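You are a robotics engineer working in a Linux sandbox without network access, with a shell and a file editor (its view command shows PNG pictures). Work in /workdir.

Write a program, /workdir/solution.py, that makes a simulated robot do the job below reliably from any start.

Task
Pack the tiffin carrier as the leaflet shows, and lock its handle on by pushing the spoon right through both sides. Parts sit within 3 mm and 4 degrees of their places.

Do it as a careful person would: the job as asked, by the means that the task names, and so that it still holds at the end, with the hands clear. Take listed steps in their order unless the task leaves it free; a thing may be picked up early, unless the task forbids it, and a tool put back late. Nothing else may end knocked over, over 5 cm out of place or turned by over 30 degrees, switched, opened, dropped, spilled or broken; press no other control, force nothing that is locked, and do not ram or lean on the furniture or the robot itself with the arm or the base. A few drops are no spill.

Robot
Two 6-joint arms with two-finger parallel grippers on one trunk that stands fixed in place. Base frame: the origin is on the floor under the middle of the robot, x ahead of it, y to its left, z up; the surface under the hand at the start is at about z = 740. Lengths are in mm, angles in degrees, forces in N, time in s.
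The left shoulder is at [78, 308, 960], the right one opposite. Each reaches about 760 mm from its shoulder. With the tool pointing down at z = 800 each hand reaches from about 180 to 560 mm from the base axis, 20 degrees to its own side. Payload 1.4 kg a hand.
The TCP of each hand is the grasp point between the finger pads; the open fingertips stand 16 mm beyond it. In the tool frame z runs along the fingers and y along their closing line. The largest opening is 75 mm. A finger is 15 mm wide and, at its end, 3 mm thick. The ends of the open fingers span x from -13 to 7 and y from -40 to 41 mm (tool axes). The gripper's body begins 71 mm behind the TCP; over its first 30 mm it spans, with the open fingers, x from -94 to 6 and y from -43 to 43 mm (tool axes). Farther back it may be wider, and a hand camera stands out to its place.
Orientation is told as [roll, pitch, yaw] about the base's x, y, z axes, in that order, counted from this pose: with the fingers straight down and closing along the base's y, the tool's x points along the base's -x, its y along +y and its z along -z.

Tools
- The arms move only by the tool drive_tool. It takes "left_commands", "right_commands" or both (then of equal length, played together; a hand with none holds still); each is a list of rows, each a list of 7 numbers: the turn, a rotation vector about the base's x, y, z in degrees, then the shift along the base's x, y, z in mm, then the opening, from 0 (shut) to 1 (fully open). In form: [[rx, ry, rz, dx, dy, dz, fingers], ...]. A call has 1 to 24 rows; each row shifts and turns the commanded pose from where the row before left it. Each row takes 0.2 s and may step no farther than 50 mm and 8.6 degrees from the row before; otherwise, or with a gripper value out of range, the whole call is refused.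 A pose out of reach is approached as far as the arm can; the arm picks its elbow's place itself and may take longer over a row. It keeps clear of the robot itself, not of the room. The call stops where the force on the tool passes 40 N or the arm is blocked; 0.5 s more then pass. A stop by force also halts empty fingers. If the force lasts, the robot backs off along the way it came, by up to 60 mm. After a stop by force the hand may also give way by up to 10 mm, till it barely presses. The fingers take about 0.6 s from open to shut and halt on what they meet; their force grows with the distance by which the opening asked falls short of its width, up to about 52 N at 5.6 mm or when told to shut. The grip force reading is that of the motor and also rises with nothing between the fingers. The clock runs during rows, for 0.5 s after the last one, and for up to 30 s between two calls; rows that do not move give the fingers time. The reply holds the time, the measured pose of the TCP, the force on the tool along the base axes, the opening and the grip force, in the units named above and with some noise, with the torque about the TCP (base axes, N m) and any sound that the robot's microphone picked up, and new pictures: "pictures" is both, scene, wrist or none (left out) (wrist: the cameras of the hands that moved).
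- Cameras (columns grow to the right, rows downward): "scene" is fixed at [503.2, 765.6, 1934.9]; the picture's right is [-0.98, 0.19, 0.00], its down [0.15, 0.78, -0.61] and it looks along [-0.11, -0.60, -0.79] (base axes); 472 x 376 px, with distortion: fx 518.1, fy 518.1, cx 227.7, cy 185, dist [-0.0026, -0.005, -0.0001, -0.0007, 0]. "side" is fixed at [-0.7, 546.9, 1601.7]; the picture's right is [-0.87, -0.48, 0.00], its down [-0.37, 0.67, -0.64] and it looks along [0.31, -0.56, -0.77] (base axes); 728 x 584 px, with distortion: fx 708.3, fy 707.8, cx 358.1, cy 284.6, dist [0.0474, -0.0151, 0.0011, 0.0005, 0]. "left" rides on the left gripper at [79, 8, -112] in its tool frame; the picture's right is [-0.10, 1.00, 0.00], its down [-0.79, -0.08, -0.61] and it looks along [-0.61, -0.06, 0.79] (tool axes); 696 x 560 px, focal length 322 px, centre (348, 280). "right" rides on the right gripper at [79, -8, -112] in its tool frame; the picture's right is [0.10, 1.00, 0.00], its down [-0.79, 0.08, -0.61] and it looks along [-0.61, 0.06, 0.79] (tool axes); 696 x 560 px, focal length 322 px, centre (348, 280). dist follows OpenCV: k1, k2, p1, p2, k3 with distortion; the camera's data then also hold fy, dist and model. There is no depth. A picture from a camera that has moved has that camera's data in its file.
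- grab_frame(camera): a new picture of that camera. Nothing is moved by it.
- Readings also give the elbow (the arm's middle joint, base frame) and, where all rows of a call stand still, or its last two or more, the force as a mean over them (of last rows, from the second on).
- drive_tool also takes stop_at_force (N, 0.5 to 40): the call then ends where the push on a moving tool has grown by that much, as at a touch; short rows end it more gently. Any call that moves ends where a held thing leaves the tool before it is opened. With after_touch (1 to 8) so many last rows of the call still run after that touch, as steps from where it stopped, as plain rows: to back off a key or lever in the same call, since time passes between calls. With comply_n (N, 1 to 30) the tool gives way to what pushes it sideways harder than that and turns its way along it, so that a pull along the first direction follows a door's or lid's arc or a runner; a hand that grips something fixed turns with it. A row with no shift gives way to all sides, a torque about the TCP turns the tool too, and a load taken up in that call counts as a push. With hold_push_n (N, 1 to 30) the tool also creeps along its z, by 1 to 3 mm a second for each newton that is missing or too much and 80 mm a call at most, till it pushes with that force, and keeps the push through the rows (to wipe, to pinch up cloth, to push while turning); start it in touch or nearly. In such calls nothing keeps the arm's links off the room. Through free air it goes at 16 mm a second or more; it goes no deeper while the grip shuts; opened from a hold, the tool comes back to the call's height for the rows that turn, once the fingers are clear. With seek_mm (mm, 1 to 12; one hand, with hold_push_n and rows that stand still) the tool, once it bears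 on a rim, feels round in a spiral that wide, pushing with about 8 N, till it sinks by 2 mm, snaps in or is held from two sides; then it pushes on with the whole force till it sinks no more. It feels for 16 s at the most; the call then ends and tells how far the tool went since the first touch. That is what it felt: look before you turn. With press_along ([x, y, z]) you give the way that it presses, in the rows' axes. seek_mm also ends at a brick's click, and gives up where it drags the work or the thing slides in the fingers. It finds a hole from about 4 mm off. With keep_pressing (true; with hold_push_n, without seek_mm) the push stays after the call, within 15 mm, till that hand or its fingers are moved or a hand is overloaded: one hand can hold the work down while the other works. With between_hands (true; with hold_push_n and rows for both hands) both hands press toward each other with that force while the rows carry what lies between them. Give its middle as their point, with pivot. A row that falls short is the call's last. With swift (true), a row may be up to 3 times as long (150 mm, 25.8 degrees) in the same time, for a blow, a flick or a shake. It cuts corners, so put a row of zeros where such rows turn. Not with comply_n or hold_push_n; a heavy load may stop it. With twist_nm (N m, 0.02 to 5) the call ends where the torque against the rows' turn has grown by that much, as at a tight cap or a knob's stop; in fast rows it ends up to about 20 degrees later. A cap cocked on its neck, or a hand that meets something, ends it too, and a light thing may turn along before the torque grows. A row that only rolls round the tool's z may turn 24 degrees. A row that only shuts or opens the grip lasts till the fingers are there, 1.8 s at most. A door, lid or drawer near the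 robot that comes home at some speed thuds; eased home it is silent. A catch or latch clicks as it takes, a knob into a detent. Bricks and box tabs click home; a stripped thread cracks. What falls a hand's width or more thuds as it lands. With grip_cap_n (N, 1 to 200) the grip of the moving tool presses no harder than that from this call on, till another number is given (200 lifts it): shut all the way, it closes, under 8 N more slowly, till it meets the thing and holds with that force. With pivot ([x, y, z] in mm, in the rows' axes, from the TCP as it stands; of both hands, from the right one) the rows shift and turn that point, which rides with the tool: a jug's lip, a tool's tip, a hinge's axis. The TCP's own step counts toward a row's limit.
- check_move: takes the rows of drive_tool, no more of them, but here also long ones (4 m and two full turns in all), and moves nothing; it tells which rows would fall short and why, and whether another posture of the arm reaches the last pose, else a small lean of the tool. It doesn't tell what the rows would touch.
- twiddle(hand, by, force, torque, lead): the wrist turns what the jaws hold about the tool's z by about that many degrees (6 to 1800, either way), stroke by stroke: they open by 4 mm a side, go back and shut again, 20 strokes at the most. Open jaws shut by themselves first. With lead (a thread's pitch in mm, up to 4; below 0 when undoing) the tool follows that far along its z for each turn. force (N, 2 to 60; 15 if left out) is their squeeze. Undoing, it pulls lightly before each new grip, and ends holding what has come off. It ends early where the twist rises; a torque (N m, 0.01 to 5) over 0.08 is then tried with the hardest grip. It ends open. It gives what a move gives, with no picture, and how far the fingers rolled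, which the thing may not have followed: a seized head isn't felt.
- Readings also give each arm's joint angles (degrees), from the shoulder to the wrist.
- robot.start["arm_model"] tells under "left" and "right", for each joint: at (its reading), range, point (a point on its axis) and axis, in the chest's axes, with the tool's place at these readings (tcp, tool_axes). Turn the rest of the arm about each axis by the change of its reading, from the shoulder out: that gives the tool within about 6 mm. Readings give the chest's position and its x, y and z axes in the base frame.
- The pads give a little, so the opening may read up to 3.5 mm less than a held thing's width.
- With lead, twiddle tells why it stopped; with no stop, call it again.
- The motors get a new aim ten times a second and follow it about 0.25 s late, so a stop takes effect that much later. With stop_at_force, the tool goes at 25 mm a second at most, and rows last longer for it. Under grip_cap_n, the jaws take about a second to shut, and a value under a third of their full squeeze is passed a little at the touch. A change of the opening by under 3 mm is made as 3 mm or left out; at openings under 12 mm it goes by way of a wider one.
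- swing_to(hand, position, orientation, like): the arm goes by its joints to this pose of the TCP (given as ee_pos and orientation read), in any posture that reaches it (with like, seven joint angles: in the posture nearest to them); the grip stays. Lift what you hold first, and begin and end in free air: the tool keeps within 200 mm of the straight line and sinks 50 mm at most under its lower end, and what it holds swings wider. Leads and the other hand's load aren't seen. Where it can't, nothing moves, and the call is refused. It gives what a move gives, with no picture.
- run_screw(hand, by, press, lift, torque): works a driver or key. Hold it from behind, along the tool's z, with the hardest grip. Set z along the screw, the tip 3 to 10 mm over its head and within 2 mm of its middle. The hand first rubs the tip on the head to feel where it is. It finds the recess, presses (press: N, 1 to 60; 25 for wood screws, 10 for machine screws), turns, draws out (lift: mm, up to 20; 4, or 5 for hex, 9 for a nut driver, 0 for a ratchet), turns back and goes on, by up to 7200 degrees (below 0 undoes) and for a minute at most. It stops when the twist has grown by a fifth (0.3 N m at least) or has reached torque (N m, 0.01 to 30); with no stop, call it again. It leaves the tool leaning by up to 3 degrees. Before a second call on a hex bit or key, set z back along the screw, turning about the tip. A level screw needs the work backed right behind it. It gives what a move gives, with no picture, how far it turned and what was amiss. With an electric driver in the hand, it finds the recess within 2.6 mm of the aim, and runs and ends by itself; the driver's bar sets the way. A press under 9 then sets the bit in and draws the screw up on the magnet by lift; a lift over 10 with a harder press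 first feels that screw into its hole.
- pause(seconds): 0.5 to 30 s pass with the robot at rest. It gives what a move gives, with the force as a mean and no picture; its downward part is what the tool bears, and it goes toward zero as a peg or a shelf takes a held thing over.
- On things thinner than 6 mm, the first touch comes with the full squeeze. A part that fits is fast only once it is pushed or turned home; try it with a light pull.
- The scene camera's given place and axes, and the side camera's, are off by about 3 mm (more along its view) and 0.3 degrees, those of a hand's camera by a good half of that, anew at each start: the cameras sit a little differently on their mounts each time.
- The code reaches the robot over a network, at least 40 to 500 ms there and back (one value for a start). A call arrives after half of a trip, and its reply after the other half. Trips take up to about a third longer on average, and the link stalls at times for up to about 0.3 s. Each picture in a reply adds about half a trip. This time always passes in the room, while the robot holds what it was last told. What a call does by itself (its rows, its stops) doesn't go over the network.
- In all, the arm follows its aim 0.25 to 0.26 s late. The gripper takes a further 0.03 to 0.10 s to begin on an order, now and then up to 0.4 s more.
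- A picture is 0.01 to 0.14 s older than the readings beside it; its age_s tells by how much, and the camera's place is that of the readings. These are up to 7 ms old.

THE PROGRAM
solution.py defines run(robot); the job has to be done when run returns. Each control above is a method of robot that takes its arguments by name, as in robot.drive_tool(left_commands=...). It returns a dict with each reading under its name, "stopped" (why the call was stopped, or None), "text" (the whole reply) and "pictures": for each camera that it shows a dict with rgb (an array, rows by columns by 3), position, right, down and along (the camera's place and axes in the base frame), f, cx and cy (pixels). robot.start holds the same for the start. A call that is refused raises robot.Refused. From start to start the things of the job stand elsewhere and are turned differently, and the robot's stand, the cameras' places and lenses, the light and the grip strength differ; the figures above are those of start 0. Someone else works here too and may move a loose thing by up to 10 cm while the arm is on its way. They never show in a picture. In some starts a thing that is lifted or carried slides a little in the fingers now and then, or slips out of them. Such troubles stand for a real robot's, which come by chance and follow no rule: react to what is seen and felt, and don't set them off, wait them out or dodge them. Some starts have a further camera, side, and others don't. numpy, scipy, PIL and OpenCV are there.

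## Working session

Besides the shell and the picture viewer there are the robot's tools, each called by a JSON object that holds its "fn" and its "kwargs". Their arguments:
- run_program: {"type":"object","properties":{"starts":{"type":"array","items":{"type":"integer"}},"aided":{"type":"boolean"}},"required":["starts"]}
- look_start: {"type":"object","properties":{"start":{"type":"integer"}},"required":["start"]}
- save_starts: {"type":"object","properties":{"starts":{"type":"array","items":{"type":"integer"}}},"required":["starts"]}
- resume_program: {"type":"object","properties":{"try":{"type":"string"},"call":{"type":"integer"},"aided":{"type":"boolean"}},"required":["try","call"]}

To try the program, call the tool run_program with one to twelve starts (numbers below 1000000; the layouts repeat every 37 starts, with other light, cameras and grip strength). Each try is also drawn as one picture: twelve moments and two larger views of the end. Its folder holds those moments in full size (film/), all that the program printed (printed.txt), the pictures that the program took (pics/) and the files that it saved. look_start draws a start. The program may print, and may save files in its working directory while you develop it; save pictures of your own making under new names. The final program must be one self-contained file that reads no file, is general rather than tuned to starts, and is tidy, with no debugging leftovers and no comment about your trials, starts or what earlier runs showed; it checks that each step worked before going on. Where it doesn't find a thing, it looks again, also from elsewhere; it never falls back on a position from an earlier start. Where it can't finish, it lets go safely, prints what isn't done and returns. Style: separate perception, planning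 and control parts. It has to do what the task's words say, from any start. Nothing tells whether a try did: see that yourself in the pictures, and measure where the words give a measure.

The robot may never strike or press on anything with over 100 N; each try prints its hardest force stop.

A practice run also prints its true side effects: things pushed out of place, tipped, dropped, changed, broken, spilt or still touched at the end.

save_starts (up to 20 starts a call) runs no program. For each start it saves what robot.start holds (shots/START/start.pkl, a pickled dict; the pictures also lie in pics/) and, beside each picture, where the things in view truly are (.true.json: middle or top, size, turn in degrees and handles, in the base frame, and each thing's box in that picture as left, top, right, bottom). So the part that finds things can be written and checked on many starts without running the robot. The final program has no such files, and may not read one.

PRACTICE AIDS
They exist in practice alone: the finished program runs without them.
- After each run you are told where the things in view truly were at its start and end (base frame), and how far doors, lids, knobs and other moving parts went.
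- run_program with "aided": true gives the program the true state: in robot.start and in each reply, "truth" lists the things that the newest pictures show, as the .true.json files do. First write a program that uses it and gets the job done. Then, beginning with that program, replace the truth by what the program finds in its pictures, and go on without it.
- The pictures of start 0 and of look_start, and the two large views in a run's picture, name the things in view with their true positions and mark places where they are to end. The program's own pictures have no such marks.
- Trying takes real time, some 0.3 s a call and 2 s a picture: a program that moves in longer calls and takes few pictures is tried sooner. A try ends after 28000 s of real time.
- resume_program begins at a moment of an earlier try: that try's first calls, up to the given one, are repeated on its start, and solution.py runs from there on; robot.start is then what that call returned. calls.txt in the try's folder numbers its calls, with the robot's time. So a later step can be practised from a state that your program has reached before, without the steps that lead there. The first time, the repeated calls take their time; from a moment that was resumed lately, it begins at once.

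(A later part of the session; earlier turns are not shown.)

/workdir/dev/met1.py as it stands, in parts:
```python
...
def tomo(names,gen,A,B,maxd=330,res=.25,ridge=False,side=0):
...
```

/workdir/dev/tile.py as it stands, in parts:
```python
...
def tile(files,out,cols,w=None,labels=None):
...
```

```bash
cd /workdir && cat src/60* src/65* src/70*
```

```text
# =============================================================================
# Control: one hand
# =============================================================================


class Hand:
    """Brings one soft arm to true poses, against the friction in its joints."""

    COMPLIANCE = np.array([0.72, 0.72, 0.72, 5.7, 5.7, 5.7])
    FRICTION = np.array([0.28, 0.4, 0.35, 0.55, 0.5, 0.4])
    FULL_OPENING = 75.0

    def __init__(self, robot, scene, side):
        self.robot, self.scene, self.side, self.arm = robot, scene, side, scene.arms[side]
        self.opening = robot.start[side + "_gripper_width"]
        self.bias = np.array([0, 0.1, 0.15, -0.1, 0, 0])

    def sag(self, joints):
        """How far the joints would rest from their commands if they had no friction."""
        arm, torques = self.arm, self.arm.chain.weight_torques
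        return self.bias + self.COMPLIANCE * (torques(joints, arm.load, arm.load_at) - torques(joints))

    def friction(self, joints):
        torques = self.arm.chain.weight_torques(joints, self.arm.load, self.arm.load_at)
        return self.FRICTION + 0.05 * abs(torques)

    def shakes(self, count):
        """Offsets for so many joint commands, which swing just beyond the friction and fade out."""
        sizes = np.r_[np.minimum(0.9 + 0.1 * np.arange(count - 1), 1.8)[::-1], 0]
        return np.outer(sizes * np.resize([1, -1], count)[::-1],
                        self.friction(self.arm.joints) * [1, 1, -1, 1, 1, 1])

    def play(self, commands, **options):
        """Plays a list of joint commands; tells whether they ran to their end."""
        rows, last = [], self.arm.chain.forward(self.arm.command)[0]
        for before, command in zip([self.arm.command, *commands], commands):
            for joints in np.linspace(before, command, 2 + int(abs(command - before).max() / 8))[1:]:
                for tool in between(last, self.arm.chain.forward(joints)[0], 48, 8.4):
                    rows.append([*turn_of(tool @ inverse(last)), *(tool - last)[:3, 3],
                                 min(self.opening / self.FULL_OPENING, 1)])
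                    last = tool
        self.arm.command = commands[-1]
        for part in np.array_split(rows, math.ceil(len(rows) / 24)):
            reply = self.robot.drive_tool(**{self.side + "_commands": part.tolist()}, **options)
            self.arm.read(reply)
            if "left the tool" in reply["text"]:
                self.arm.load = 0
            if reply["stopped"] or "out of reach" in reply["text"]:
                return False
        return True

    def drive(self, commands, **options):
        """Plays joint commands. After a stop, a rattle shows where the command has got to."""
        if not self.play(commands, **options):
            self.arm.command = self.arm.joints
            self.play(self.arm.joints + self.shakes(11))
            self.arm.command = self.arm.joints - self.sag(self.arm.joints)
            raise Trouble(f"the {self.side} arm stopped short")

    def follow(self, tools):
        """Moves through true poses, each joint's command leading by what its friction takes."""
        path = self.arm.readings_at(tools)
        ways = np.tanh(np.diff(path, axis=0, prepend=[self.arm.joints]) / 0.03)
        commands = [joints - self.sag(joints) + way * self.friction(joints)
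                    for joints, way in zip(path, ways)]
        self.drive(commands + commands[-1:])

    def slide(self, goal, step=12.0):
        self.follow(between(self.arm.place, goal, step, 3.0))

    def travel(self, goal):
        """Moves along a route that is clear of everything."""
        balls = [load_balls(thing, inverse(thing.place) @ self.arm.place)
                 for thing in self.scene.things.values() if thing.holder == self.side]
        balls.append(hand_balls(round(max(self.opening, self.arm.opening))))
        self.follow(Route(Workspace(self.scene, self.side), self.arm.place, goal, np.vstack(balls)).poses())

    def visit(self, tip, heading, tilt):
        """Travels to a place above the table; a thing in the hand stays level."""
        goal = grasp(tip, heading, tilt)
        if self.arm.load:
            across = self.arm.place[:3, 1]
            goal[:3, :3] = (yawed(heading + np.arctan2(*across[:2]) / DEG) @ self.arm.place)[:3, :3]
        self.travel(goal)

    def rattle(self, goal):
        """Makes a short, slow move with rattling commands, which free the joints."""
        start, joints = self.arm.readings_at(np.array([self.arm.place, goal]))
        steps = min(int(self.miss(goal)) + 1, 15)
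        path = np.r_[np.linspace(start, joints, steps + 1)[1:], [joints] * min(12, 24 - steps)]
        self.drive(path - self.sag(joints) + self.shakes(len(path)))
        return self.arm.joints + self.scene.belief.mean[self.arm.play] * self.arm.pull - joints

    def miss(self, goal, point=(0, 0, 0)):
        """How far a point (tool axes) is from where it would be with the tool at its goal."""
        return math.dist(apply(goal, point), apply(self.arm.place, point))

    def ease(self, goal, point=(0, 0, 0), tolerance=1.0):
        """Brings a point (tool axes) exactly to its goal, in free air."""
        bias = self.bias
        for _ in range(4):
            self.bias = self.bias + 0.6 * np.clip(self.rattle(goal), -1, 1)
            if self.miss(goal, point) < tolerance:
                return
        if self.miss(goal, point) > tolerance + 4:
            self.bias = bias
            raise Trouble(f"something holds the {self.side} hand back")

    def mend(self, goal):
        """Eases the tool to its goal if the last move has left it well off."""
        if self.miss(goal) > 3.5:
            self.ease(goal, tolerance=2)

    def set_fingers(self, opening, **options):
        self.opening = opening
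        self.drive([self.arm.command] * 2, **options)

    def picture(self):
        data = self.robot.grab_frame(camera=self.side)["pictures"][self.side]
        return self.scene.picture(self.side, data)

    def look(self, *wanted):
        """Takes a picture; unless hidden, these things have to show where they are thought to be."""
        picture = self.picture()
        merits = self.scene.observe(picture)
        for thing in wanted:
            if isinstance(thing.parent, Thing) and (merits[thing.name] or 1) < 0.55:
                merits = self.scene.follow(picture, thing)
            seen = [merits.get(part.name) for part in self.scene.stack(thing)]
            if max(filter(None, seen), default=1) < LIKELY:
                if not thing.holder:
                    thing.lose()
                    self.scene.search([picture], thing)
                raise Trouble(f"the {thing.name} is not where it was")

    def turn_to(self, thing, outline, direction, angle):
        """Goes where the camera sees this outline of a thing, at that angle from a line."""
        self.opening = self.FULL_OPENING
        self.travel(plan_view(self.scene, self.side, thing, outline, direction, angle))


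# =============================================================================
# Control: picking a thing up and putting it in its place
# =============================================================================


def pick(hand, thing, plan):
    hold = HOLDS[thing.name]

    def tool(distance):
        return backed_off(thing.place @ plan.spin @ plan.grip, distance)

    hand.opening = opening = hold.loose if thing.parent else hold.wide
    hand.travel(tool(55))
    hand.look(thing)
    try:
        hand.slide(tool(22))
        hand.look(thing)
        hand.mend(tool(22))
        hand.slide(tool(0), 8)
        hand.look(thing)
        hand.ease(tool(0))
        hand.set_fingers(0)
        if not hold.fits(hand.arm.opening):
            hand.set_fingers(opening)
            raise Trouble(f"the fingers missed the {thing.name}")
    except Trouble:
        hand.slide(backed_off(hand.arm.place, 35))
        thing.doubt(spread(0, 3, 3, 0))
        raise
    thing.turn(plan.spin)
    hand.scene.gripped(thing, hand.arm, plan.grip)
    hand.arm.load = sum(HOLDS[part.name].mass for part in hand.scene.stack(thing))
    hand.arm.load_at = apply(thing.local, UP * 15)
    if not plan.target.entered_by(thing):
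        hand.slide(shifted(hand.arm.place, UP * 26))
        hand.look(thing)


class Placing:
    """Lowers a held thing onto its target. Offsets from the target are in the target's axes."""

    POINT = (0, 0, 0)

    def __init__(self, hand, other_hand, thing, plan):
        self.hand, self.other_hand, self.watched = hand, other_hand, False
        self.thing, self.target, self.way, self.yaw = thing, plan.target, plan.way, plan.yaw

    def tool(self, offset):
        return self.target.place(offset, self.yaw) @ inverse(self.thing.local)

    def offset(self):
        return apply(inverse(self.target.place()) @ self.thing.place, self.POINT) - self.POINT

    def look(self, *wanted):
        if self.target.frame:
            self.target.frame.doubt(spread(0, 0.3, 0.3, 0))
        self.thing.doubt((0.1 if self.watched else 0.04) * SLIDE, about=self.hand.arm.place)
        self.hand.look(*wanted)
        if self.watched:
            self.other_hand.look()

    def watch(self):
        """Has the other hand's camera watch the top of the frame from the side, if it can."""
        frame = self.target.frame
        with contextlib.suppress(Trouble):
            self.other_hand.turn_to(frame, FRAME.outline[FRAME.outline[:, 2] > 180], frame.place[:3, 1], 0)
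            self.watched = True

    def slide(self, offset):
        self.hand.slide(self.tool(offset), 6)
        self.look()

    def creep(self, offset):
        self.hand.rattle(self.tool(offset))
        self.look()

    def line_up(self, offset):
        for _ in range(3):
            if math.dist(self.offset(), offset) > 1:
                self.hand.ease(self.tool(offset), apply(self.thing.local, self.POINT), 0.9)
                self.look()

    def run(self):
        if not self.target.entered_by(self.thing):
            self.bring_near()
        elif not self.thing.shape.symmetry:
            self.yaw = yaw_of(inverse(self.target.place()) @ self.thing.place)
        self.bring_home()
        self.let_go()

    def bring_near(self):
        self.hand.travel(self.tool(self.way[0]))
        self.look(self.thing, self.target.frame or self.thing)
        self.hand.ease(self.tool(self.way[0]), tolerance=3)
        for offset in self.way[1:]:
            self.slide(offset)

    def bring_home(self):
        self.slide(UP * 9)
        self.hand.ease(self.tool(UP * 7), self.thing.local[:3, 3], 1.2)
        for _ in range(3 if self.target.frame else 1):
            self.creep(UP * 0.3)
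            if np.linalg.norm(self.offset() * (1, 1, 0.6)) < 1.1:
                break

    def let_go(self):
        self.thing.attach(self.target.frame)
        self.hand.set_fingers(HOLDS[self.thing.name].loose)
        self.hand.arm.load = 0
        self.hand.slide(backed_off(self.hand.arm.place, 45), 7)
        self.thing.doubt(spread(2, 2, 1, 1.5))
        if self.target.frame:
            self.target.frame.doubt(spread(0, 1, 1, 0))
        self.hand.look()


class SlippingOn(Placing):
    """Slips the handle's sleeves over the uprights."""

    CLEAR = FRAME_HEIGHT - HANDLE_SEAT

    def bring_home(self):
        if self.offset()[2] > self.CLEAR - 5:
            self.watch()
            self.enter()
        self.slide(UP * 8)
        self.creep(UP * 0)

    def enter(self):
        for aside in (0, 1, -1, 2, -2):
            self.slide(UP * (self.CLEAR + 5))
            self.line_up((aside, 0, self.CLEAR + 3))
            self.creep((aside, 0, self.CLEAR - 8))
            if self.offset()[2] < self.CLEAR - 6:
                return
        self.slide(self.way[0])
        raise Trouble("the handle does not go over the uprights")


class Threading(Placing):
    """Pushes the spoon through the slots of both sides, lining its tip up before each."""

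    POINT = (-91, 0, 5.2)
    # The offsets at which the tip comes to each side, and how high it goes to clear the slots.
    SIDES, RISE = (136, 22), 2.3

    def bring_home(self):
        self.watch()
        self.look()
        for side in self.SIDES:
            if self.offset()[0] > side - 10:
                for distance in np.arange(side + 7, self.offset()[0] - 10, 46)[::-1]:
                    self.hand.slide(self.tool((distance, 0, self.RISE)), 2.5)
                    self.look()
                self.enter(side)
        for _ in range(3):
            self.creep(UP * 0.5)
            if abs(self.offset()[0]) < 0.8:
                break

    def enter(self, side):
        for aside, rise in ((0, 0), (0, 1), (1, 0), (-1, 0), (0, -1.5)):
            self.line_up((side + 3, aside, self.RISE + rise))
            self.creep((side - 13, aside, self.RISE + rise))
            if self.offset()[0] < side - 10:
                return
            self.creep((side + 4, 0, self.RISE))
        raise Trouble("the spoon does not go into the slot")


# =============================================================================
# Control: the job
# =============================================================================

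PARKED = {"left": ((270, 330, 985), 0, 5), "right": ((260, -300, 985), 0, 5)}
LOOKOUTS = {"right": [((250, -290, 984), 0, 3), ((403, -290, 984), -5, 12), ((332, -127, 984), 55, 15)],
            "left": [((256, 120, 984), -5, 5), ((404, 150, 984), 0, 15), ((342, 66, 984), -60, 15)]}
ATTEMPTS = 10
OTHER = {"left": "right", "right": "left"}


class Job:
    def __init__(self, robot):
        self.scene = Scene(robot.start)
        self.things, self.frame = self.scene.things, self.scene.things["frame"]
        self.hands = {side: Hand(robot, self.scene, side) for side in self.scene.arms}
        self.targets = packing_targets(self.things)

    def hand(self, side):
        """That hand, with the other one parked out of its way."""
        other = self.hands[OTHER[side]]
        if math.dist(other.arm.place[:3, 3], PARKED[other.side][0]) > 60:
            other.visit(*PARKED[other.side])
        return self.hands[side]

    def survey(self):
        scene, pictures = self.scene, []
        self.hands["left"].slide(grasp(*PARKED["left"]), 35)
        for side, lookouts in LOOKOUTS.items():
            hand = self.hands[side]
            for lookout in lookouts:
                hand.follow(between(hand.arm.place, grasp(*lookout), 30, 6))
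                picture = hand.picture()
                if lookout is lookouts[0]:
                    scene.calibrate(picture)
                scene.observe(picture)
                for name in LANDMARKS:
                    if not self.things[name].found:
                        scene.search([picture], self.things[name])
                scene.keep(picture)
                pictures.append(picture)
            hand.follow(between(hand.arm.place, grasp(*PARKED[side]), 30, 6))
        scene.measure_table(pictures)
        for thing in self.things.values():
            if not thing.found:
                scene.search(pictures, thing)

    def find(self, thing):
        """Looks for a missing thing from one lookout after the other, the nearest first."""
        pictures, last = [], thing.place[:3, 3]
        for side in sorted(LOOKOUTS, key=lambda side: math.dist(PARKED[side][0], last)):
            for lookout in LOOKOUTS[side]:
                if not thing.missing:
                    return
                with contextlib.suppress(Trouble):
                    hand = self.hand(side)
                    hand.opening = 0 if hand.arm.load else hand.FULL_OPENING
                    hand.visit(*lookout)
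                    pictures.append(hand.picture())
                    self.scene.observe(pictures[-1])
                    self.scene.keep(pictures[-1])
                    if thing.missing:
                        self.scene.search(pictures, thing)

    def inspect(self, thing):
        """Takes a close look at a thing with the nearer hand, from a new direction."""
        hand = min(self.hands.values(), key=lambda hand: math.dist(hand.arm.place[:3, 3], thing.place[:3, 3]))
        hand.turn_to(thing, thing.shape.outline, (thing.place - hand.arm.camera.place)[:3, 3], 35)
        thing.doubt(spread(1, 1, 1, 0.5))
        hand.look(thing)

    def sits(self, thing, tolerance):
        """Looks whether a thing that has been packed lies level and at its place."""
        self.inspect(thing)
        target = self.targets[thing.name]
        error = inverse(target.place()) @ thing.place
        if abs(error[2, 3]) > 3 or tilt_of(error) > (1.6 if thing.shape.radius > 50 else 3.5):
            return False
        if not thing.shape.symmetry:
            self.scene.settled(thing, target.offset[2])
        return math.dist(target.place()[:2, 3], thing.place[:2, 3]) < tolerance

    def take_stock(self, thing):
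        """Notes if the thing has left the fingers, and finds whatever has gone missing."""
        if thing.holder:
            hand = self.hands[thing.holder]
            if not HOLDS[thing.name].fits(hand.arm.opening):
                thing.lose()
                hand.arm.load = 0
        for name in ["frame", *self.targets]:
            if self.things[name].missing:
                self.find(self.things[name])
        for needed in (self.frame, thing):
            if needed.missing:
                raise Trouble(f"the {needed.name} is nowhere to be seen")

    def carry(self, thing, target):
        """Brings a thing to its target, or a stage nearer."""
        if not thing.holder:
            plan = plan_carry(self.scene, thing, target)
            pick(self.hand(plan.side), thing, plan)
        plan = plan_carry(self.scene, thing, target)
        kinds = {"handle": SlippingOn, "spoon": Threading} if plan.target.frame else {}
        kinds.get(thing.name, Placing)(self.hand(plan.side), self.hands[OTHER[plan.side]], thing, plan).run()
        if not plan.target.frame and tilt_of(thing.place) < 5:
            self.scene.settled(thing)

    def arrange(self):
        """Stands the frame where the right hand can do the last steps, making room if need be."""
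        move = None
        for _ in range(ATTEMPTS):
            try:
                self.take_stock(move[0] if move else self.frame)
                if not (move and move[0].holder):
                    move = plan_stand(self.scene)
                if not move:
                    return
                self.carry(*move)
            except Trouble as trouble:
                print(f"Trying again: {trouble}.")

    def pack(self, thing):
        target = self.targets[thing.name]
        for tolerance in np.linspace(1.6, 2.6, ATTEMPTS):
            try:
                self.take_stock(thing)
                if thing.parent is self.frame and self.sits(thing, tolerance):
                    return
                self.carry(thing, target)
            except Trouble as trouble:
                print(f"Trying again: {trouble}.")
        raise Trouble(f"the {thing.name} would not go into its place")


def run(robot):
    job = Job(robot)
    job.survey()
    for name in job.targets:
        if len(job.scene.stack()) < 3:
            job.arrange()
        job.pack(job.things[name])
```

```bash
cd /workdir && cat dev/hooks.py dev/common.py dev/lg dev/lq dev/ed.py dev/rp.py dev/mock.py dev/build.py
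```

```text
# ---- development only ----
import pickle, time, traceback, os
_LOG=open('log.txt','w',buffering=1)
np.set_printoptions(precision=1,suppress=True,linewidth=250,sign=' ',floatmode='fixed')
_print=print
def log(*a): _print(f'{_R.n:3d}',*a,file=_LOG)
def six(E): return np.r_[E[:3,3],turn_of(E)]
class _Rec:
    def __init__(s,r):
        s.r=r; s.start=r.start; s.Refused=r.Refused; s.n=0; s.truth={}; s.raw={}; s.last=dict(r.start); s.calls=[('start',{},r.start)]; s.note(r.start); s.looks=[]
    def note(s,d):
        s.truth.update(truth_poses(d)); s.raw.update({NAMES.get(t['name'],t['name']):t for t in d.get('truth',[])}); s.last.update(d)
    def __getattr__(s,k):
        def f(**kw):
            d=getattr(s.r,k)(**kw); s.n+=1; s.note(d); s.calls.append((k,kw,{a:({c:{x:y for x,y in p.items() if x!='rgb'} for c,p in b.items()} if a=='pictures' else b) for a,b in d.items()}))
            t=d['text'].split('time:')[0].strip()
            if k!='grab_frame' and (t or d['stopped']): log('TEXT',t[:300],d['stopped'])
            for a in d:
                if 'sound' in a or 'hear' in a: log('SOUND',d[a])
            return d
        return f
_observe=Scene.observe
def _obs(self,pic,*a,**k):
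    m=_observe(self,pic,*a,**k)
    log('look',pic.arm.side[0],*[f'{k[:4]}{"?"*self.things[k].missing} {v*100:.0f}' for k,v in m.items() if v is not None])
    _R.looks.append(dict(n=_R.n,side=pic.arm.side,cam=pic.camera.place,tool=pic.arm.place,opening=pic.arm.opening,merits=m,things={n:t.place for n,t in self.things.items() if t.found},raw=dict(_R.raw)))
    return m
Scene.observe=_obs
def _wrap(name):
    f=getattr(Hand,name)
    def g(self,goal,*a,**k):
        t0=time.process_time(); f(self,goal,*a,**k); T=self.arm.place
        log(name,self.side[0],goal[:3,3].round(),'err',T[:3,3]-goal[:3,3],turn_of(T@inverse(goal)),'F',_R.last[self.side+'_contact_force'],*([f'cpu {time.process_time()-t0:.1f}'] if time.process_time()-t0>1 else []))
    setattr(Hand,name,g)
for _n in ('slide','travel','ease'): _wrap(_n)
_sf=Hand.set_fingers
def _f(self,o,**k): _sf(self,o,**k); log('fingers',self.side[0],o,'->',self.arm.opening,_R.last[self.side+'_grasp_force'])
Hand.set_fingers=_f
def tr(n): t=_R.raw.get(n); return t and (n,t['centre'],t['yaw'],t['tilt'],t['foot_top_z'])
_plan=plan_carry
def plan_carry(sc,t,tg):
    t0=time.process_time(); p=_plan(sc,t,tg); z=p.grip[:3,2]
    log('PLAN',t.name,p.side,f'{p.cost:.0f}','direct' if p.target is tg else f'via {np.round(p.target.offset[:2])}','yaw',p.yaw,'tilt',round(np.arccos(-z[2])/DEG),'way',np.array(p.way[0]),f'cpu {time.process_time()-t0:.1f}'); return p
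def rel(sc,t):
    "estimated and true pose of a thing's middle in the frame's axes"
    a,f,fr=_R.raw.get(t.name),_R.raw.get('frame'),sc.things['frame'].place
    c=apply(inverse(fr)@t.place,(0,0,a['size'][2]/2 if a else 0)); s=f'{t.name[:6]} est {c} tilt {tilt_of(t.place):.1f}'
    if not(a and f): return s
    y=yaw_of(fr)+(f['yaw']-yaw_of(fr)+90)%180-90
    return s+f" true {apply(yawed(-y),np.array(a['centre'])-f['centre']+[0,0,106])} tilt {a['tilt']} z {np.array(a['foot_top_z'])-740}"+(f" yaw {(yaw_of(t.place)-yaw_of(fr)+90)%180-90:.1f}/{(a['yaw']-f['yaw']+90)%180-90}" if t.shape.symmetry else '')+f" fr {f['centre'][:2]} {f['yaw']}"+(f" FRAME TILT {f['tilt']}" if f['tilt'] else '')
_look=Hand.look
def _lk(self,*w,**k):
    try: return _look(self,*w,**k)
    finally:
        for t in [t for t in self.scene.things.values() if isinstance(t.parent,Arm)] or w[:1]: log('   ',rel(self.scene,t))
Hand.look=_lk
_sits=Job.sits
def _si(self,t,tol):
    ok=_sits(self,t,tol); log('SITS',ok,(inverse(self.targets[t.name].place())@t.place)[:3,3],rel(self.scene,t)); return ok
Job.sits=_si
_rattle=Hand.rattle
def _ra(self,goal,*a,**k):
    e=_rattle(self,goal,*a,**k); log('rattle',(e*100).round().astype(int),self.arm.place[:3,3]-goal[:3,3]); return e
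Hand.rattle=_ra
_ps=plan_stand
def plan_stand(sc):
    t0=time.process_time(); m=_ps(sc); f=sc.things['frame'].place
    log('STAND',f[:2,3].round(),round(yaw_of(f)),stand_costs(sc,f[None]),m and (m[0].name,np.round(m[1].offset[:2]),round(m[1].yaws[0])),f'cpu {time.process_time()-t0:.1f}'); return m
def print(*a): log('PRINT',*a); _print(_R.n,*a)
_pack=Job.pack
def _pk(self,t):
    _pack(self,t); log('DONE',t.name,'t',_R.last['time'])
    for h in self.hands.values(): h.robot=None
    dump(self,f'state{_R.n}.pkl')
    for h in self.hands.values(): h.robot=_R
Job.pack=_pk
_poses=Route.poses
def _rt(self):
    try: return _poses(self)
    except Trouble: log('NOROUTE',self.space.arm.side,self.ends.ravel(),'room',self.room,'gaps',self.end_gaps); raise
Route.poses=_rt
_search=Scene.search
def _se(self,pics,t,*a,**k):
    e=_search(self,pics,t,*a,**k)
    if _R.n>14: log('search',t.name,len(pics),f'{e:.2f}',t.place[:3,3].round(),round(yaw_of(t.place)),tr(t.name) if _R.n>15 else '')
    return e
Scene.search=_se
_EV=[]; _DEPTH=[0]
def _tok(a):
    if isinstance(a,Thing): return ('@t',a.name)
    if isinstance(a,Arm): return ('@a',a.side)
    if isinstance(a,Picture): return ('@p',getattr(a,'n',0))
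    if isinstance(a,list): return [_tok(x) for x in a]
    return a
def _event(cls,name):
    f=getattr(cls,name)
    def g(self,*a,**k):
        if not _DEPTH[0] and _R.n:
            _EV.append((_R.n,_tok(self) if cls is not Scene else None,name,[self.command,self.load,self.load_at] if name=='read' else [a[0]] if name=='picture' else _tok(list(a)),k))
        _DEPTH[0]+=1
        try: r=f(self,*a,**k)
        finally: _DEPTH[0]-=1
        if name=='picture': r.n=_R.n
        return r
    setattr(cls,name,g)
for _c,_ns in ((Scene,'picture calibrate observe search keep measure_table gripped settled track follow fit'),(Arm,'read'),(Body,'attach doubt turn restart'),(Thing,'lose')):
    for _n in _ns.split(): _event(_c,_n)
_run=run
def run(robot):
    global _R
    _R=_Rec(robot); t0=time.time()
    try: _run(_R)
    except BaseException: log(traceback.format_exc()); _print(traceback.format_exc().strip().split('\n')[-1][:200])
    finally:
        log('END sim',_R.last['time'],'real',round(time.time()-t0),'cpu',round(time.process_time()))
        pickle.dump((_R.calls,_R.looks),open('rec.pkl','wb')); pickle.dump((_EV,globals().get('STATE')),open('ev.pkl','wb'))
NAMES={'tiffin frame':'frame','tiffin lid':'lid','tiffin handle':'handle','locking spoon':'spoon','spoon rest':'rest','tiffin leaflet':'leaflet'}
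def truth_poses(d):
    return {NAMES.get(t['name'],t['name']):pose([*t['centre'][:2],t['foot_top_z'][0]],(0,0,t['yaw'])) for t in d.get('truth',[]) if NAMES.get(t['name'],t['name']) in SHAPES}
def overlay(sc,pic,names=None,box=None,k=2,gain=False):
    "picture with the visible outline samples; box=(cx,cy,half) in raw pixels"
    im=pic.rgb[...,::-1]
    x0=y0=0
    if box is not None:
        cx,cy,h=[int(v) for v in box]; x0,y0=cx-h,cy-h
        im=cv2.getRectSubPix(np.ascontiguousarray(im),(2*h,2*h),(cx-.5,cy-.5))
    else: im=im[:420]
    if gain:
        lo,hi=np.percentile(im,[0.2,99.5]); im=(np.clip((im-lo)/(hi-lo+1),0,1)**0.8*255).astype(np.uint8)
    im=cv2.resize(im,None,fx=k,fy=k,interpolation=cv2.INTER_CUBIC)
    for n,t in sc.things.items():
        if not t.found or (names and n not in names): continue
        P=apply(t.place,t.shape.outline[:,:3]); P=P[sc.visible(pic,P,t)]
        for u in (pic.project(apply(inverse(pic.camera.place),P))-[x0,y0]+.5)*k-.5:
            cv2.circle(im,tuple(int(v) for v in u*16),int(16*(1.0 if k<3 else 1.5)),(255,0,255),-1,cv2.LINE_AA,4)
    return np.ascontiguousarray(im[::-1,::-1])
def zoom(sc,pic,name,at=(0,0,20),mm=75,size=560,names=None):
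    X=apply(sc.things[name].seen_from(pic.camera)[0],at); u=pic.project(X); h=max(8,int(mm*pic.focal/max(X[2],30)))
    return overlay(sc,pic,names,(*np.clip(u,0,[695,559]),h),size/(2*h),True)
def gauge(sc,truth,names=('rice tin','spinach tin','bean tin','empty tin','lid','frame','pickle cup','curd cup')):
    "planar pose that takes the estimate to the truth"
    names=[n for n in names if sc.things[n].found and n in truth]
    if not names: return np.eye(4)
    a=np.array([sc.things[n].place[:2,3]@[1,1j] for n in names]); b=np.array([truth[n][:2,3]@[1,1j] for n in names]); w=np.ones(len(a))
    for _ in range(8):
        ma,mb=np.average(a,weights=w),np.average(b,weights=w); r=np.exp(1j*np.angle((w*(b-mb)*np.conj(a-ma)).sum())); t=mb-r*ma; w=1/(1+abs(r*a+t-b)**2)
    return pose((t.real,t.imag,0),(0,0,np.angle(r)/DEG))
def errors(sc,truth,G):
    o={}
    for n,t in sc.things.items():
        if t.found and n in truth:
            E=inverse(truth[n])@G@t.place; sy=t.shape.symmetry
            o[n]=f'{np.linalg.norm(E[:3,3]):.1f}'+(f'/{(yaw_of(E)+sy/2)%sy-sy/2:.0f}' if sy else '')
        else: o[n]='--'
    return o
def dump(job,path):
    import pickle
    sc=job.scene
    pickle.dump(dict(b=sc.belief.saved(),table=sc.table,th={n:(t.found,t.holder or (t.parent and 'frame')) for n,t in sc.things.items()},
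      arms={s:{k:getattr(a,k) for k in ('load','load_at','joints','command','opening','mount','torques','pull')} for s,a in sc.arms.items()},
      hands={s:dict(bias=h.bias,opening=h.opening) for s,h in job.hands.items()},
      start={k:({c:{x:y for x,y in p.items() if x!='rgb'} for c,p in v.items()} if k=='pictures' else v) for k,v in _R.start.items()}),open(path,'wb'))
def restore(sc,d):
    sc.belief.restore(d['b']); sc.table=d['table']
    for n,(f,p) in d['th'].items(): sc.things[n].found=f; sc.things[n].missing=not f; sc.things[n].parent=sc.arms.get(p) or sc.things.get(p)
    for s in sc.arms: vars(sc.arms[s]).update(d['arms'][s])
def resumed(robot):
    import pickle,base64,zlib
    d=pickle.loads(zlib.decompress(base64.b64decode(STATE))); robot.start=d['start']; robot.calls[0]=('start',{},d['start']); robot.last={**d['start'],**robot.last}; job=Job(robot)
    restore(job.scene,d)
    for s in job.hands: vars(job.hands[s]).update(d['hands'][s])
    return job
#!/bin/bash
# lg RUN:start from to [grep]
r=$(printf %03d ${1%%:*}); awk -v a=${2:-0} -v b=${3:-9999} '$1+0>=a && $1+0<=b' /workdir/runs/${r}_start${1##*:}/log.txt | grep -E "${4:-.}" | sed -E 's/\.0\b//g; s/\[ +/[/g; s/ +/ /g; s/,//g' | cut -c1-${W:-170}
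#!/bin/bash
# terse log: lq RUN:start from to [grep]
W=400 /workdir/dev/lg "$@" | grep -v ' ease ' | sed -E 's/ fr \[[-0-9 ]*\] -?[0-9]*//; s/(bean|rice|spin|leaf|rest)\?? [0-9]+( |$)//g; s/ (slide|travel) (.) \[[-0-9 ]*\] err (\[[^]]*\]) \[[^]]*\]/ \1 \2\3/; s/ F \[[-0-9. ]*\]//; s/rattle \[[-0-9 ]*\]/R/; s/ z \[[-0-9 ]*\]//; s/^ *[0-9]+ [a-z ]{3,7} est/ e/; s/ tilt / t/g; s/ cpu.*//; s/^ +//' | tr '\n' ' ' | sed -E 's/ ([0-9]+ (look|PRINT|PLAN|SITS|TEXT|DONE))/\n\1/g'; echo
import glob
class F:
    "checked edits of a source file"
    def __init__(s,k): s.p=(glob.glob(f'/workdir/src/{k}*') or glob.glob(f'/workdir/dev/{k}.py'))[0]; s.s=open(s.p).read()
    def r(s,a,b,n=1):
        assert s.s.count(a)==n,(s.p,s.s.count(a),a[:80]); s.s=s.s.replace(a,b); open(s.p,'w').write(s.s); return s
    def cut(s,a,b,new):
        assert s.s.count(a)==1,(s.p,s.s.count(a),a); i=s.s.index(a); j=s.s.index(b,i+1) if b else len(s.s); s.s=s.s[:i]+new+s.s[j:]; open(s.p,'w').write(s.s); return s
"rp.py RUN:start...: replays the recorded perception with the present source; prints the errors near the stack"
from lib import *
from multiprocessing import Pool
import base64,zlib
def events(r,stop=9999):
    r=r.split(':'); run=f"/workdir/runs/{int(r[0]):03d}_start{r[1]}"
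    calls,looks=pickle.load(open(run+'/rec.pkl','rb')); EV,ST=pickle.load(open(run+'/ev.pkl','rb')); sc=Scene(calls[0][2]); pics={}; raw={l['n']:l['raw'] for l in looks}
    if ST: restore(sc,pickle.loads(zlib.decompress(base64.b64decode(ST))))
    files=[f for f in sorted(glob.glob(run+'/pics/*.png'),key=lambda f:int(f.split('/')[-1].split('_')[0])) if '/000_' not in f]
    files=dict(zip([i for i,c in enumerate(calls) if i and c[2].get('pictures')][::-1],files[::-1]))
    def un(a):
        if isinstance(a,list): return [un(x) for x in a]
        if isinstance(a,tuple) and isinstance(a[0],str): return {'@t':sc.things,'@a':sc.arms,'@p':pics}[a[0]][a[1]]
        return a
    for n,o,name,a,k in EV:
        if n>stop: return
        o=un(o) or sc; res=None
        if name=='read': o.command,o.load,o.load_at=a; o.read(calls[n][2])
        elif name=='picture':
            pics[n]=sc.picture(a[0],{**calls[n][2]['pictures'][a[0]],'rgb':cv2.imread(files[n])[...,::-1].copy()}); pics.pop(sorted(pics)[0]) if len(pics)>9 else 0
        else: res=getattr(o,name)(*un(a),**k)
        yield n,name,un(a),res,sc,raw.get(n)
def err(sc,raw,t):
    a,f,fr=raw.get(t.name),raw.get('frame'),sc.things['frame'].place
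    y=yaw_of(fr)+(f['yaw']-yaw_of(fr)+90)%180-90; tr=apply(yawed(-y),np.array(a['centre'])-f['centre']+[0,0,106])
    return apply(inverse(fr)@t.place,(0,0,a['size'][2]/2))-tr,tr
def one(r):
    E=collections.defaultdict(list)
    for n,name,a,res,sc,raw in events(r):
        if name!='observe': continue
        ts=[t for t in sc.things.values() if t.holder] or [sc.things[k] for k in packing_targets(sc.things) if sc.things[k].parent][-1:]
        for t in ts:
            if t.name!='frame' and res[t.name]:
                e,tr=err(sc,raw,t)
                if np.hypot(*tr[:2])<(200 if t.name=='spoon' else 40) and math.dist(a[0].camera.place[:3,3],t.place[:3,3])<260: E[t.name[:4]+('^' if t.holder else '_')].append([*e,res[t.name]])
    A={k:np.mean(v,0) for k,v in E.items()}
    return f"{r} rms {np.sqrt(np.mean([v[:3]**2 for v in A.values()],0))} "+' '.join(f"{k}{v[0]:.1f},{v[1]:.1f},{v[2]:.1f}/{v[3]*100:.0f}" for k,v in A.items() if not os.environ.get('Q'))
if __name__=='__main__':
    for o in Pool(2).imap(one,sys.argv[1:]): print(o,flush=True)
"mock.py [layouts]: runs the built solution.py against ideal joints, with sight replaced by the layout's true places"
import sys,os,pickle,time,io,contextlib
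os.environ['OPENBLAS_NUM_THREADS']='1'
sys.path.insert(0,'/workdir/dev')
from multiprocessing import Pool
def one(s):
    import plan0
    os.makedirs(f'/tmp/mock/{s}',exist_ok=True); os.chdir(f'/tmp/mock/{s}')
    g={'__name__':'sol'}; exec(compile(open('/workdir/solution.py').read(),'/workdir/solution.py','exec'),g); G=type('G',(),g); np=g['np']
    ref=plan0.setup(s); st=pickle.load(open(f'/workdir/shots/{s}/start.pkl','rb')); Scene=g['Scene']; box={}
    class R:
        start=st; Refused=type('Refused',(Exception,),{}); T={h:g['read_pose'](st,h) for h in ('left','right')}; t=0; pics=0
        def drive_tool(r,**kw):
            d=dict(stopped=None,text='time: 0')
            for h in r.T:
                rows=kw.get(h+'_commands')
                if not rows: continue
                assert len(rows)<=24
                for x in rows:
                    assert np.linalg.norm(x[:3])<8.6 and np.linalg.norm(x[3:6])<50 and 0<=x[6]<=1
                    T=g['pose'](turn=x[:3])@r.T[h]; T[:3,3]=r.T[h][:3,3]+x[3:6]; r.T[h]=T
                r.t+=.5+.2*len(rows); T=box.pop('to',r.T[h]) if len(rows)<=24 and np.allclose(r.T[h],box.get('cmd',0),atol=.3) else r.T[h]
                d.update({h+'_ee_pos':T[:3,3],h+'_orientation':g['Rotation'].from_matrix((T@g['FINGERS_DOWN'])[:3,:3]).as_euler('xyz',degrees=True),h+'_gripper_width':x[6]*75 or box.get('w',0),h+'_contact_force':[0,0,0],h+'_grasp_force':0,'time':round(r.t)})
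            return d
        def grab_frame(r,camera): r.pics+=1; return dict(text='',stopped=None,pictures={camera:st['pictures'][camera]})
    def search(sc,pics,t,*a,**k):
        if t.name not in box: t.restart(ref.things[t.name].place,np.zeros(6)); box[t.name]=1
        t.found=True; t.missing=False; return 1
    Scene.search=search; Scene.calibrate=Scene.keep=lambda *a:None; Scene.track=lambda *a:1.0
    Scene.measure_table=lambda sc,p:setattr(sc,'table',ref.table)
    Scene.picture=lambda sc,side,data:g['Picture'](sc.arms[side],data,[])
    ra=g['Arm'].readings_at
    def readings_at(a,tools): a.belief.mean[a.play]=0; q=ra(a,tools); box['to']=a.chain.forward(q[-1])[0]; return q
    g['Arm'].readings_at=readings_at
    dr=g['Hand'].drive
    def drive(h,c,**k): box['cmd']=h.arm.chain.forward(c[-1])[0]; box.setdefault('to',h.arm.chain.forward(h.arm.joints)[0]); return dr(h,c,**k)
    g['Hand'].drive=drive
    pk=g['pick']
    def pick(h,t,p): box['w']=g['HOLDS'][t.name].width; return pk(h,t,p)
    g['pick']=pick
    pc=g['plan_carry']
    def plan_carry(*a):
        try: return pc(*a)
        except g['Trouble'] as e: raise RuntimeError(str(e))
    g['plan_carry']=plan_carry
    r=R(); o=io.StringIO(); t0=time.time()
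    with contextlib.redirect_stdout(o): g['run'](r)
    L=open('log.txt').read().split('\n'); pl=[l.split() for l in L if ' PLAN ' in l]
    pl=[(w[2][:2],w[w.index('left' if 'left' in w else 'right'):]) for w in pl]
    return f"{s} cpu{time.time()-t0:.0f} sim{r.t:.0f} p{r.pics} "+' '.join(f"{n}:{w[0][0]}{w[1]}{'>'*(w[2]=='via')}" for n,w in pl[::2])+' '+o.getvalue().strip().replace('\n','|').replace('Trying again:','Tr').replace('there is no clear way for the hand','noway')[-80:]
if __name__=='__main__':
    for r in Pool(2,maxtasksperchild=1).imap(one,[int(a) for a in sys.argv[1:]] or range(37)): print(r,flush=True)
import sys,glob,base64,zlib
# build.py            -> final program;  build.py dev [extra.py] [state.pkl] -> with hooks
s=''.join(open(f).read() for f in sorted(glob.glob('/workdir/src/*.py'))).rstrip()+'\n'
if len(sys.argv)>1:
    for f in ['common.py']+sys.argv[2:]+['hooks.py']:
        s+='\n'+(f"STATE={base64.b64encode(zlib.compress(open(f,'rb').read()))!r}" if f.endswith('.pkl') else open('/workdir/dev/'+f).read())
open('/workdir/solution.py','w').write(s); compile(s,'solution.py','exec')
import shutil,time; shutil.copytree('/workdir/src',f'/tmp/bak/{int(time.time())}',dirs_exist_ok=True)
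```

```bash
cd /workdir && ls runs | tail -22 && ls runs/019_start43 && cat dev/met1.py dev/met2.py dev/inh.py dev/view.py dev/rv.py dev/lib.py
```

```text
013_start21
013_start30
013_start4
014_start21
014_start30
014_start4
015_start1
015_start17
016_start21
016_start5
017_start17
017_start21
017_start4
017_start5
018_start17
018_start21
019_start21
019_start4
019_start40
019_start43
019_start44
019_start5
calls.txt
ev.pkl
film
film.png
log.txt
pics
printed.txt
rec.pkl
solution.py
state116.pkl
state148.pkl
state181.pkl
state221.pkl
state262.pkl
state285.pkl
state342.pkl
state408.pkl
state70.pkl
from lib import *
M=[]
for run in sorted(glob.glob('/workdir/runs/'+os.environ.get('RUNS','01[4-9]')+'_start*')):
    calls,looks=pickle.load(open(run+'/rec.pkl','rb')); sc=Scene(calls[0][2])
    files=[f for f in sorted(glob.glob(run+'/pics/*.png'),key=lambda f:int(f.split('/')[-1].split('_')[0])) if '/000_' not in f]
    files=dict(zip([i for i,c in enumerate(calls) if i and c[2].get('pictures')][::-1],files[::-1]))
    for L in looks[6:]:
        arm=sc.arms[L['side']]; arm.opening=L['opening']; rgb=cv2.imread(files[L['n']])[...,::-1].copy()
        M.append(dict(rgb=rgb,free=Picture(arm,{**calls[L['n']][2]['pictures'][L['side']],'rgb':rgb},[]).free,rel={n:inverse(L['cam'])@p for n,p in L['things'].items() if (L['merits'].get(n) or 0)>.42}))
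def pr(X): return X[...,:2]/np.maximum(X[...,2:],1)*321.7+[347.5,279.5]
def tomo(names,gen,A,B,maxd=330,res=.25,ridge=False,side=0):
    "gen(a,b) yields (points grid, tangent); mean edge strength over pictures"
    a,b=np.meshgrid(np.arange(*A,res),np.arange(*B,res)[::-1]); S=np.zeros(a.shape);W=S+1e-9
    for m in M:
        if 'g' not in m or True:
            g=None
        for n in names:
            T=m['rel'].get(n)
            if T is None: continue
            for P,t in gen(a,b):
                X=apply(T,P); c=X[X.shape[0]//2,X.shape[1]//2]
                if not 30<c[2]<maxd: continue
                u0=pr(c)
                if side and side*unit(P[len(P)//2,P.shape[1]//2,:2])@unit(inverse(T)[:2,3])<.5: continue
                if not(0<u0[0]<696 and 0<u0[1]<420): continue
                if g is None: g=cv2.GaussianBlur(np.sqrt(m['rgb'].astype('f4')/255),(0,0),.5)
                u=pr(X); nn=unit((pr(c+T[:3,:3]@t)-u0)[::-1]*[1,-1])
                e=np.linalg.norm(sample(g,u+.6*nn)-sample(g,u-.6*nn),axis=-1)
                if ridge: e=np.maximum(0,sample(g,u).min(-1)-(sample(g,u+2.5*nn).min(-1)+sample(g,u-2.5*nn).min(-1))/2)*.5
                w=sample(m['free'],u)*(200/c[2])**2; S+=w*e/(e+.08);W+=w
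    S/=W; k=max(1,int(560/max(S.shape)))
    pk=np.argwhere((S>=cv2.dilate(S,np.ones((9,9))))&(S>np.percentile(S,80)))
    pk=sorted(pk,key=lambda p:-S[tuple(p)])[:9]
    print(names[0],[(float(a[tuple(p)]),float(b[tuple(p)]),round(float(S[tuple(p)]),2)) for p in pk])
    im=cv2.applyColorMap(cv2.resize((np.clip((S-S.min())/np.ptp(S),0,1)**1.5*255).astype('u1'),None,fx=k,fy=k,interpolation=cv2.INTER_CUBIC),cv2.COLORMAP_INFERNO)
    o=np.zeros((560,560,3),'u1'); o[:im.shape[0],:im.shape[1]]=im[:560,:560]
    for v in range(int(np.ceil(A[0]/5))*5,int(A[1]),5): x=int(((v-A[0])/res+.5)*k); cv2.line(o,(x,im.shape[0]-6),(x,im.shape[0]),(0,255,0)); cv2.putText(o,str(v),(x-8,im.shape[0]-10),0,.35,(0,255,0))
    for v in range(int(np.ceil(B[0]/5))*5,int(B[1]),5): y=int(((b.max()-v)/res+.5)*k); cv2.line(o,(0,y),(6,y),(0,255,0)); cv2.putText(o,str(v),(8,y+4),0,.35,(0,255,0))
    return o
def rings(a,b):
    for t in np.linspace(0,2*np.pi,16,endpoint=False)+.2: yield np.stack([a*np.cos(t),a*np.sin(t),b],-1),np.array([-np.sin(t),np.cos(t),0])
def along(axis,vals,sx=(1,-1),sy=(1,-1)):
    def gen(a,b):
        for v in vals:
            for i in sx:
                for j in sy:
                    c=[a,b]; c.insert(axis,0*a+v); yield np.stack(c,-1)*[i,j,1],np.eye(3)[axis]
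    return gen
from met1 import *
ims=[tomo(['frame'],rings,(40,65),(-2,20),260,side=1),tomo(['frame'],rings,(40,65),(-2,20),300,side=-1),tomo(['frame'],along(2,[110,150,180]),(50,63),(6,18),200,.15),
tomo(['frame'],along(1,[3]),(48,66),(186,216),200,.15),tomo(['empty tin'],rings,(44,60),(34,50),200,.15,side=1),tomo(['empty tin'],rings,(44,60),(34,50),240,.15,side=-1),
tomo(['pickle cup','curd cup'],rings,(12,28),(16,32),220,.15,side=1),tomo(['pickle cup','curd cup'],rings,(12,28),(16,32),220,.15,side=-1)]
tile(ims,'../v/a.png',4,420,['ring near','ring far','upright xy','slot xz','tin near','tin far','cup near','cup far'])
from rp import *
_g=Scene.gripped
def g(sc,t,arm,grip):
    _g(sc,t,arm,grip); t.plan=grip
    if 'tin' in t.name: t.doubt(spread(0,0,2,1.5))
Scene.gripped=g
def one(r):
    E={}
    for n,name,a,res,sc,raw in events(r,330):
        if name=='gripped': key=n
        if name=='observe':
            for t in sc.things.values():
                if isinstance(t.parent,Arm) and res[t.name] and not t.shape.symmetry:
                    c=(0,0,38 if 'tin' in t.name else 20); d=apply(t.local,c)-apply(inverse(t.plan),c); L=t.plan[:3,:3]@d
                    E[key]=f"{t.name[:2]}{t.holder[0]}{np.sign(t.plan[1,3]):+.0f}({L[0]:.1f} {L[1]:.1f} {L[2]:.1f})/{res[t.name]*100:.0f}"
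    return r+' '+' '.join(E.values())
for o in Pool(2).imap(one,sys.argv[1:]): print(o,flush=True)
from lib import *
# view.py RUN[:start] cols w  call[,thing,mm[,x,y,z]] ...  overlays of recorded looks
r=sys.argv[1].split(":"); run=glob.glob(f"/workdir/runs/{int(r[0]):03d}_start{r[1] if r[1:] else chr(42)}")[0]
calls,looks=pickle.load(open(run+'/rec.pkl','rb')); sc=Scene(calls[0][2]); ims=[];lab=[]
files=[f for f in sorted(glob.glob(run+'/pics/*.png'),key=lambda f:int(f.split('/')[-1].split('_')[0])) if '/000_' not in f]
files=dict(zip([i for i,c in enumerate(calls) if i and c[2].get('pictures')][::-1],files[::-1]))
for a in sys.argv[4:]:
    a=a.split(','); L=min(looks,key=lambda l:abs(l['n']-int(a[0])))
    arm=sc.arms[L['side']]; arm.opening=L['opening']
    pic=Picture(arm,{**calls[L['n']][2]['pictures'][L['side']],'rgb':cv2.imread(files[L['n']])[...,::-1].copy()},[])
    pic.camera=next(sc.viewpoints); pic.camera.restart(L['cam'],np.zeros(6))
    for n,t in sc.things.items():
        t.found=n in L['things']
        if t.found: t.restart(L['things'][n],np.zeros(6))
    if len(a)>1: ims.append(zoom(sc,pic,[n for n in SHAPES if n.startswith(a[1])][0],[float(v) for v in a[3:]] or (0,0,20),float(a[2])))
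    else: ims.append(overlay(sc,pic))
    lab.append(f"{L['n']} {L['side']}")
tile(ims,'/workdir/v/a.png',int(sys.argv[2]),int(sys.argv[3]),lab)
"rv.py cols w RUN:start,call[,thing,mm[,x,y,z]] ...: overlays from a replay with the present source"
from rp import *
def job(a):
    r,W=a; out={}
    for n,name,a,res,sc,raw in events(r,max(int(w[1]) for w in W)):
        for w in W:
            if name=='observe' and int(w[1])==n:
                out[tuple(w)]=zoom(sc,a[0],[k for k in SHAPES if k.startswith(w[2])][0],[float(v) for v in w[4:]] or (0,0,25),float(w[3]),int(sys.argv[2])) if w[2:] else overlay(sc,a[0])
    return out
W=[a.split(',') for a in sys.argv[3:]]; O={}
for o in Pool(2).map(job,[(r,[w for w in W if w[0]==r]) for r in {w[0] for w in W}]): O.update(o)
tile([O[tuple(w)] for w in W],'/workdir/v/a.png',int(sys.argv[1]),int(sys.argv[2]),[','.join(w[:2]) for w in W])
import sys,glob,pickle,types,os
sys.path.insert(0,'/workdir/dev')
os.environ['OPENBLAS_NUM_THREADS']='1'
for _f in sorted(glob.glob('/workdir/src/*.py')): exec(compile(open(_f).read(),_f,'exec'))
from tile import tile
np.set_printoptions(precision=2,suppress=True,linewidth=200,sign=' ',floatmode='fixed')
exec(compile(open('/workdir/dev/common.py').read(),'/workdir/dev/common.py','exec'))
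def replay(path):
    "yields (scene, picture, index) over an exploration log"
    L=pickle.load(open(path,'rb')); sc=Scene(L[0][2]); sc.truth=truth_poses(L[0][2])
    for i,(t,c,d) in enumerate(L):
        if 'truth' in d: sc.truth.update(truth_poses(d))
    for i,(t,c,d) in enumerate(L):
        if t.startswith('move'):
            for h,a in sc.arms.items():
                C=np.eye(4);C[:3,3],C[:3,:3]=c[h]; a.moved(d,C)
        if t.startswith('pic'):
            for h,p in d['pictures'].items():
                if h in sc.arms: yield sc,sc.picture(h,p),i
```

```bash
cd /workdir/dev && free -g | head -2 && cat > met7.py <<'E'
from met1 import *
ims=[tomo(['empty tin'],rings,(42,60),(-3,50),200,.15,side=1),tomo(['empty tin'],rings,(42,60),(-3,50),260,.15,side=-1),
tomo(['lid'],rings,(40,60),(-6,14),220,.15,side=1),tomo(['lid'],rings,(40,60),(-6,14),280,.15,side=-1),
tomo(['lid'],rings,(0,30),(0,30),220,.15,side=1),tomo(['lid'],rings,(0,30),(0,30),240,.15,side=-1),
tomo(['bean tin','rice tin'],rings,(42,60),(-3,50),200,.15,side=1),tomo(['bean tin','rice tin'],rings,(42,60),(-3,50),260,.15,side=-1)]
tile(ims,'../v/a.png',4,420,['empty near','empty far','lid near','lid far','knob near','knob far','tin near','tin far'])
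E
RUNS='019' timeout 550 python3 met7.py
```

```text
               total        used        free      shared  buff/cache   available
Mem:               3           0           3           0           0           3
empty tin [(50.39999999999992, 43.049999999999976, 0.49), (52.6499999999999, 43.049999999999976, 0.45), (53.24999999999989, 45.74999999999997, 0.41), (49.949999999999925, 41.549999999999976, 0.41), (53.24999999999989, 44.699999999999974, 0.4), (51.74999999999991, 3.899999999999996, 0.39), (43.499999999999986, 32.39999999999998, 0.23), (43.499999999999986, 33.89999999999998, 0.22), (56.399999999999864, 13.199999999999989, 0.2)]
empty tin [(50.999999999999915, 42.74999999999997, 0.59), (52.049999999999905, 43.34999999999997, 0.57), (54.149999999999885, 42.14999999999997, 0.55), (50.54999999999992, 6.449999999999994, 0.36), (44.699999999999974, 11.699999999999992, 0.26)]
lid [(52.89999999999988, 6.150000000000029, 0.67), (50.7999999999999, -1.6499999999999897, 0.34)]
lid [(53.199999999999875, 6.150000000000029, 0.41), (41.79999999999998, -4.049999999999995, 0.17), (40.3, -3.1499999999999932, 0.17), (43.749999999999964, -5.249999999999998, 0.17), (45.39999999999995, -6.0, 0.17), (40.0, -2.249999999999991, 0.16)]
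lid [(10.95, 10.049999999999999, 0.56), (16.05, 9.9, 0.36), (9.45, 26.099999999999998, 0.29), (8.7, 24.15, 0.28), (10.95, 4.8, 0.27), (0.15, 2.55, 0.27), (12.299999999999999, 25.05, 0.26), (12.6, 28.05, 0.25), (0.15, 13.2, 0.25)]
lid [(9.9, 24.45, 0.41), (0.15, 20.4, 0.32), (0.0, 17.25, 0.28), (13.95, 16.05, 0.28), (13.799999999999999, 17.099999999999998, 0.27), (13.799999999999999, 13.2, 0.26), (0.15, 2.4, 0.26), (2.1, 1.5, 0.25), (14.25, 11.4, 0.25)]
bean tin [(52.3499999999999, 16.04999999999999, 0.48), (52.6499999999999, 29.69999999999998, 0.47), (52.6499999999999, 42.89999999999997, 0.43), (53.099999999999895, 44.09999999999997, 0.42), (51.74999999999991, 3.899999999999996, 0.41), (50.39999999999992, 42.89999999999997, 0.38), (50.24999999999992, -1.8000000000000007, 0.31), (43.94999999999998, 24.299999999999983, 0.3), (42.599999999999994, 23.549999999999983, 0.3)]
bean tin [(51.59999999999991, 42.449999999999974, 0.42), (49.49999999999993, 44.09999999999997, 0.4), (52.1999999999999, 43.49999999999997, 0.4), (54.149999999999885, 41.99999999999997, 0.39), (49.64999999999993, 20.399999999999984, 0.27), (51.14999999999991, 18.899999999999988, 0.27), (52.6499999999999, 17.24999999999999, 0.27), (47.849999999999945, 22.199999999999985, 0.26), (54.89999999999988, 14.99999999999999, 0.26)]
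```

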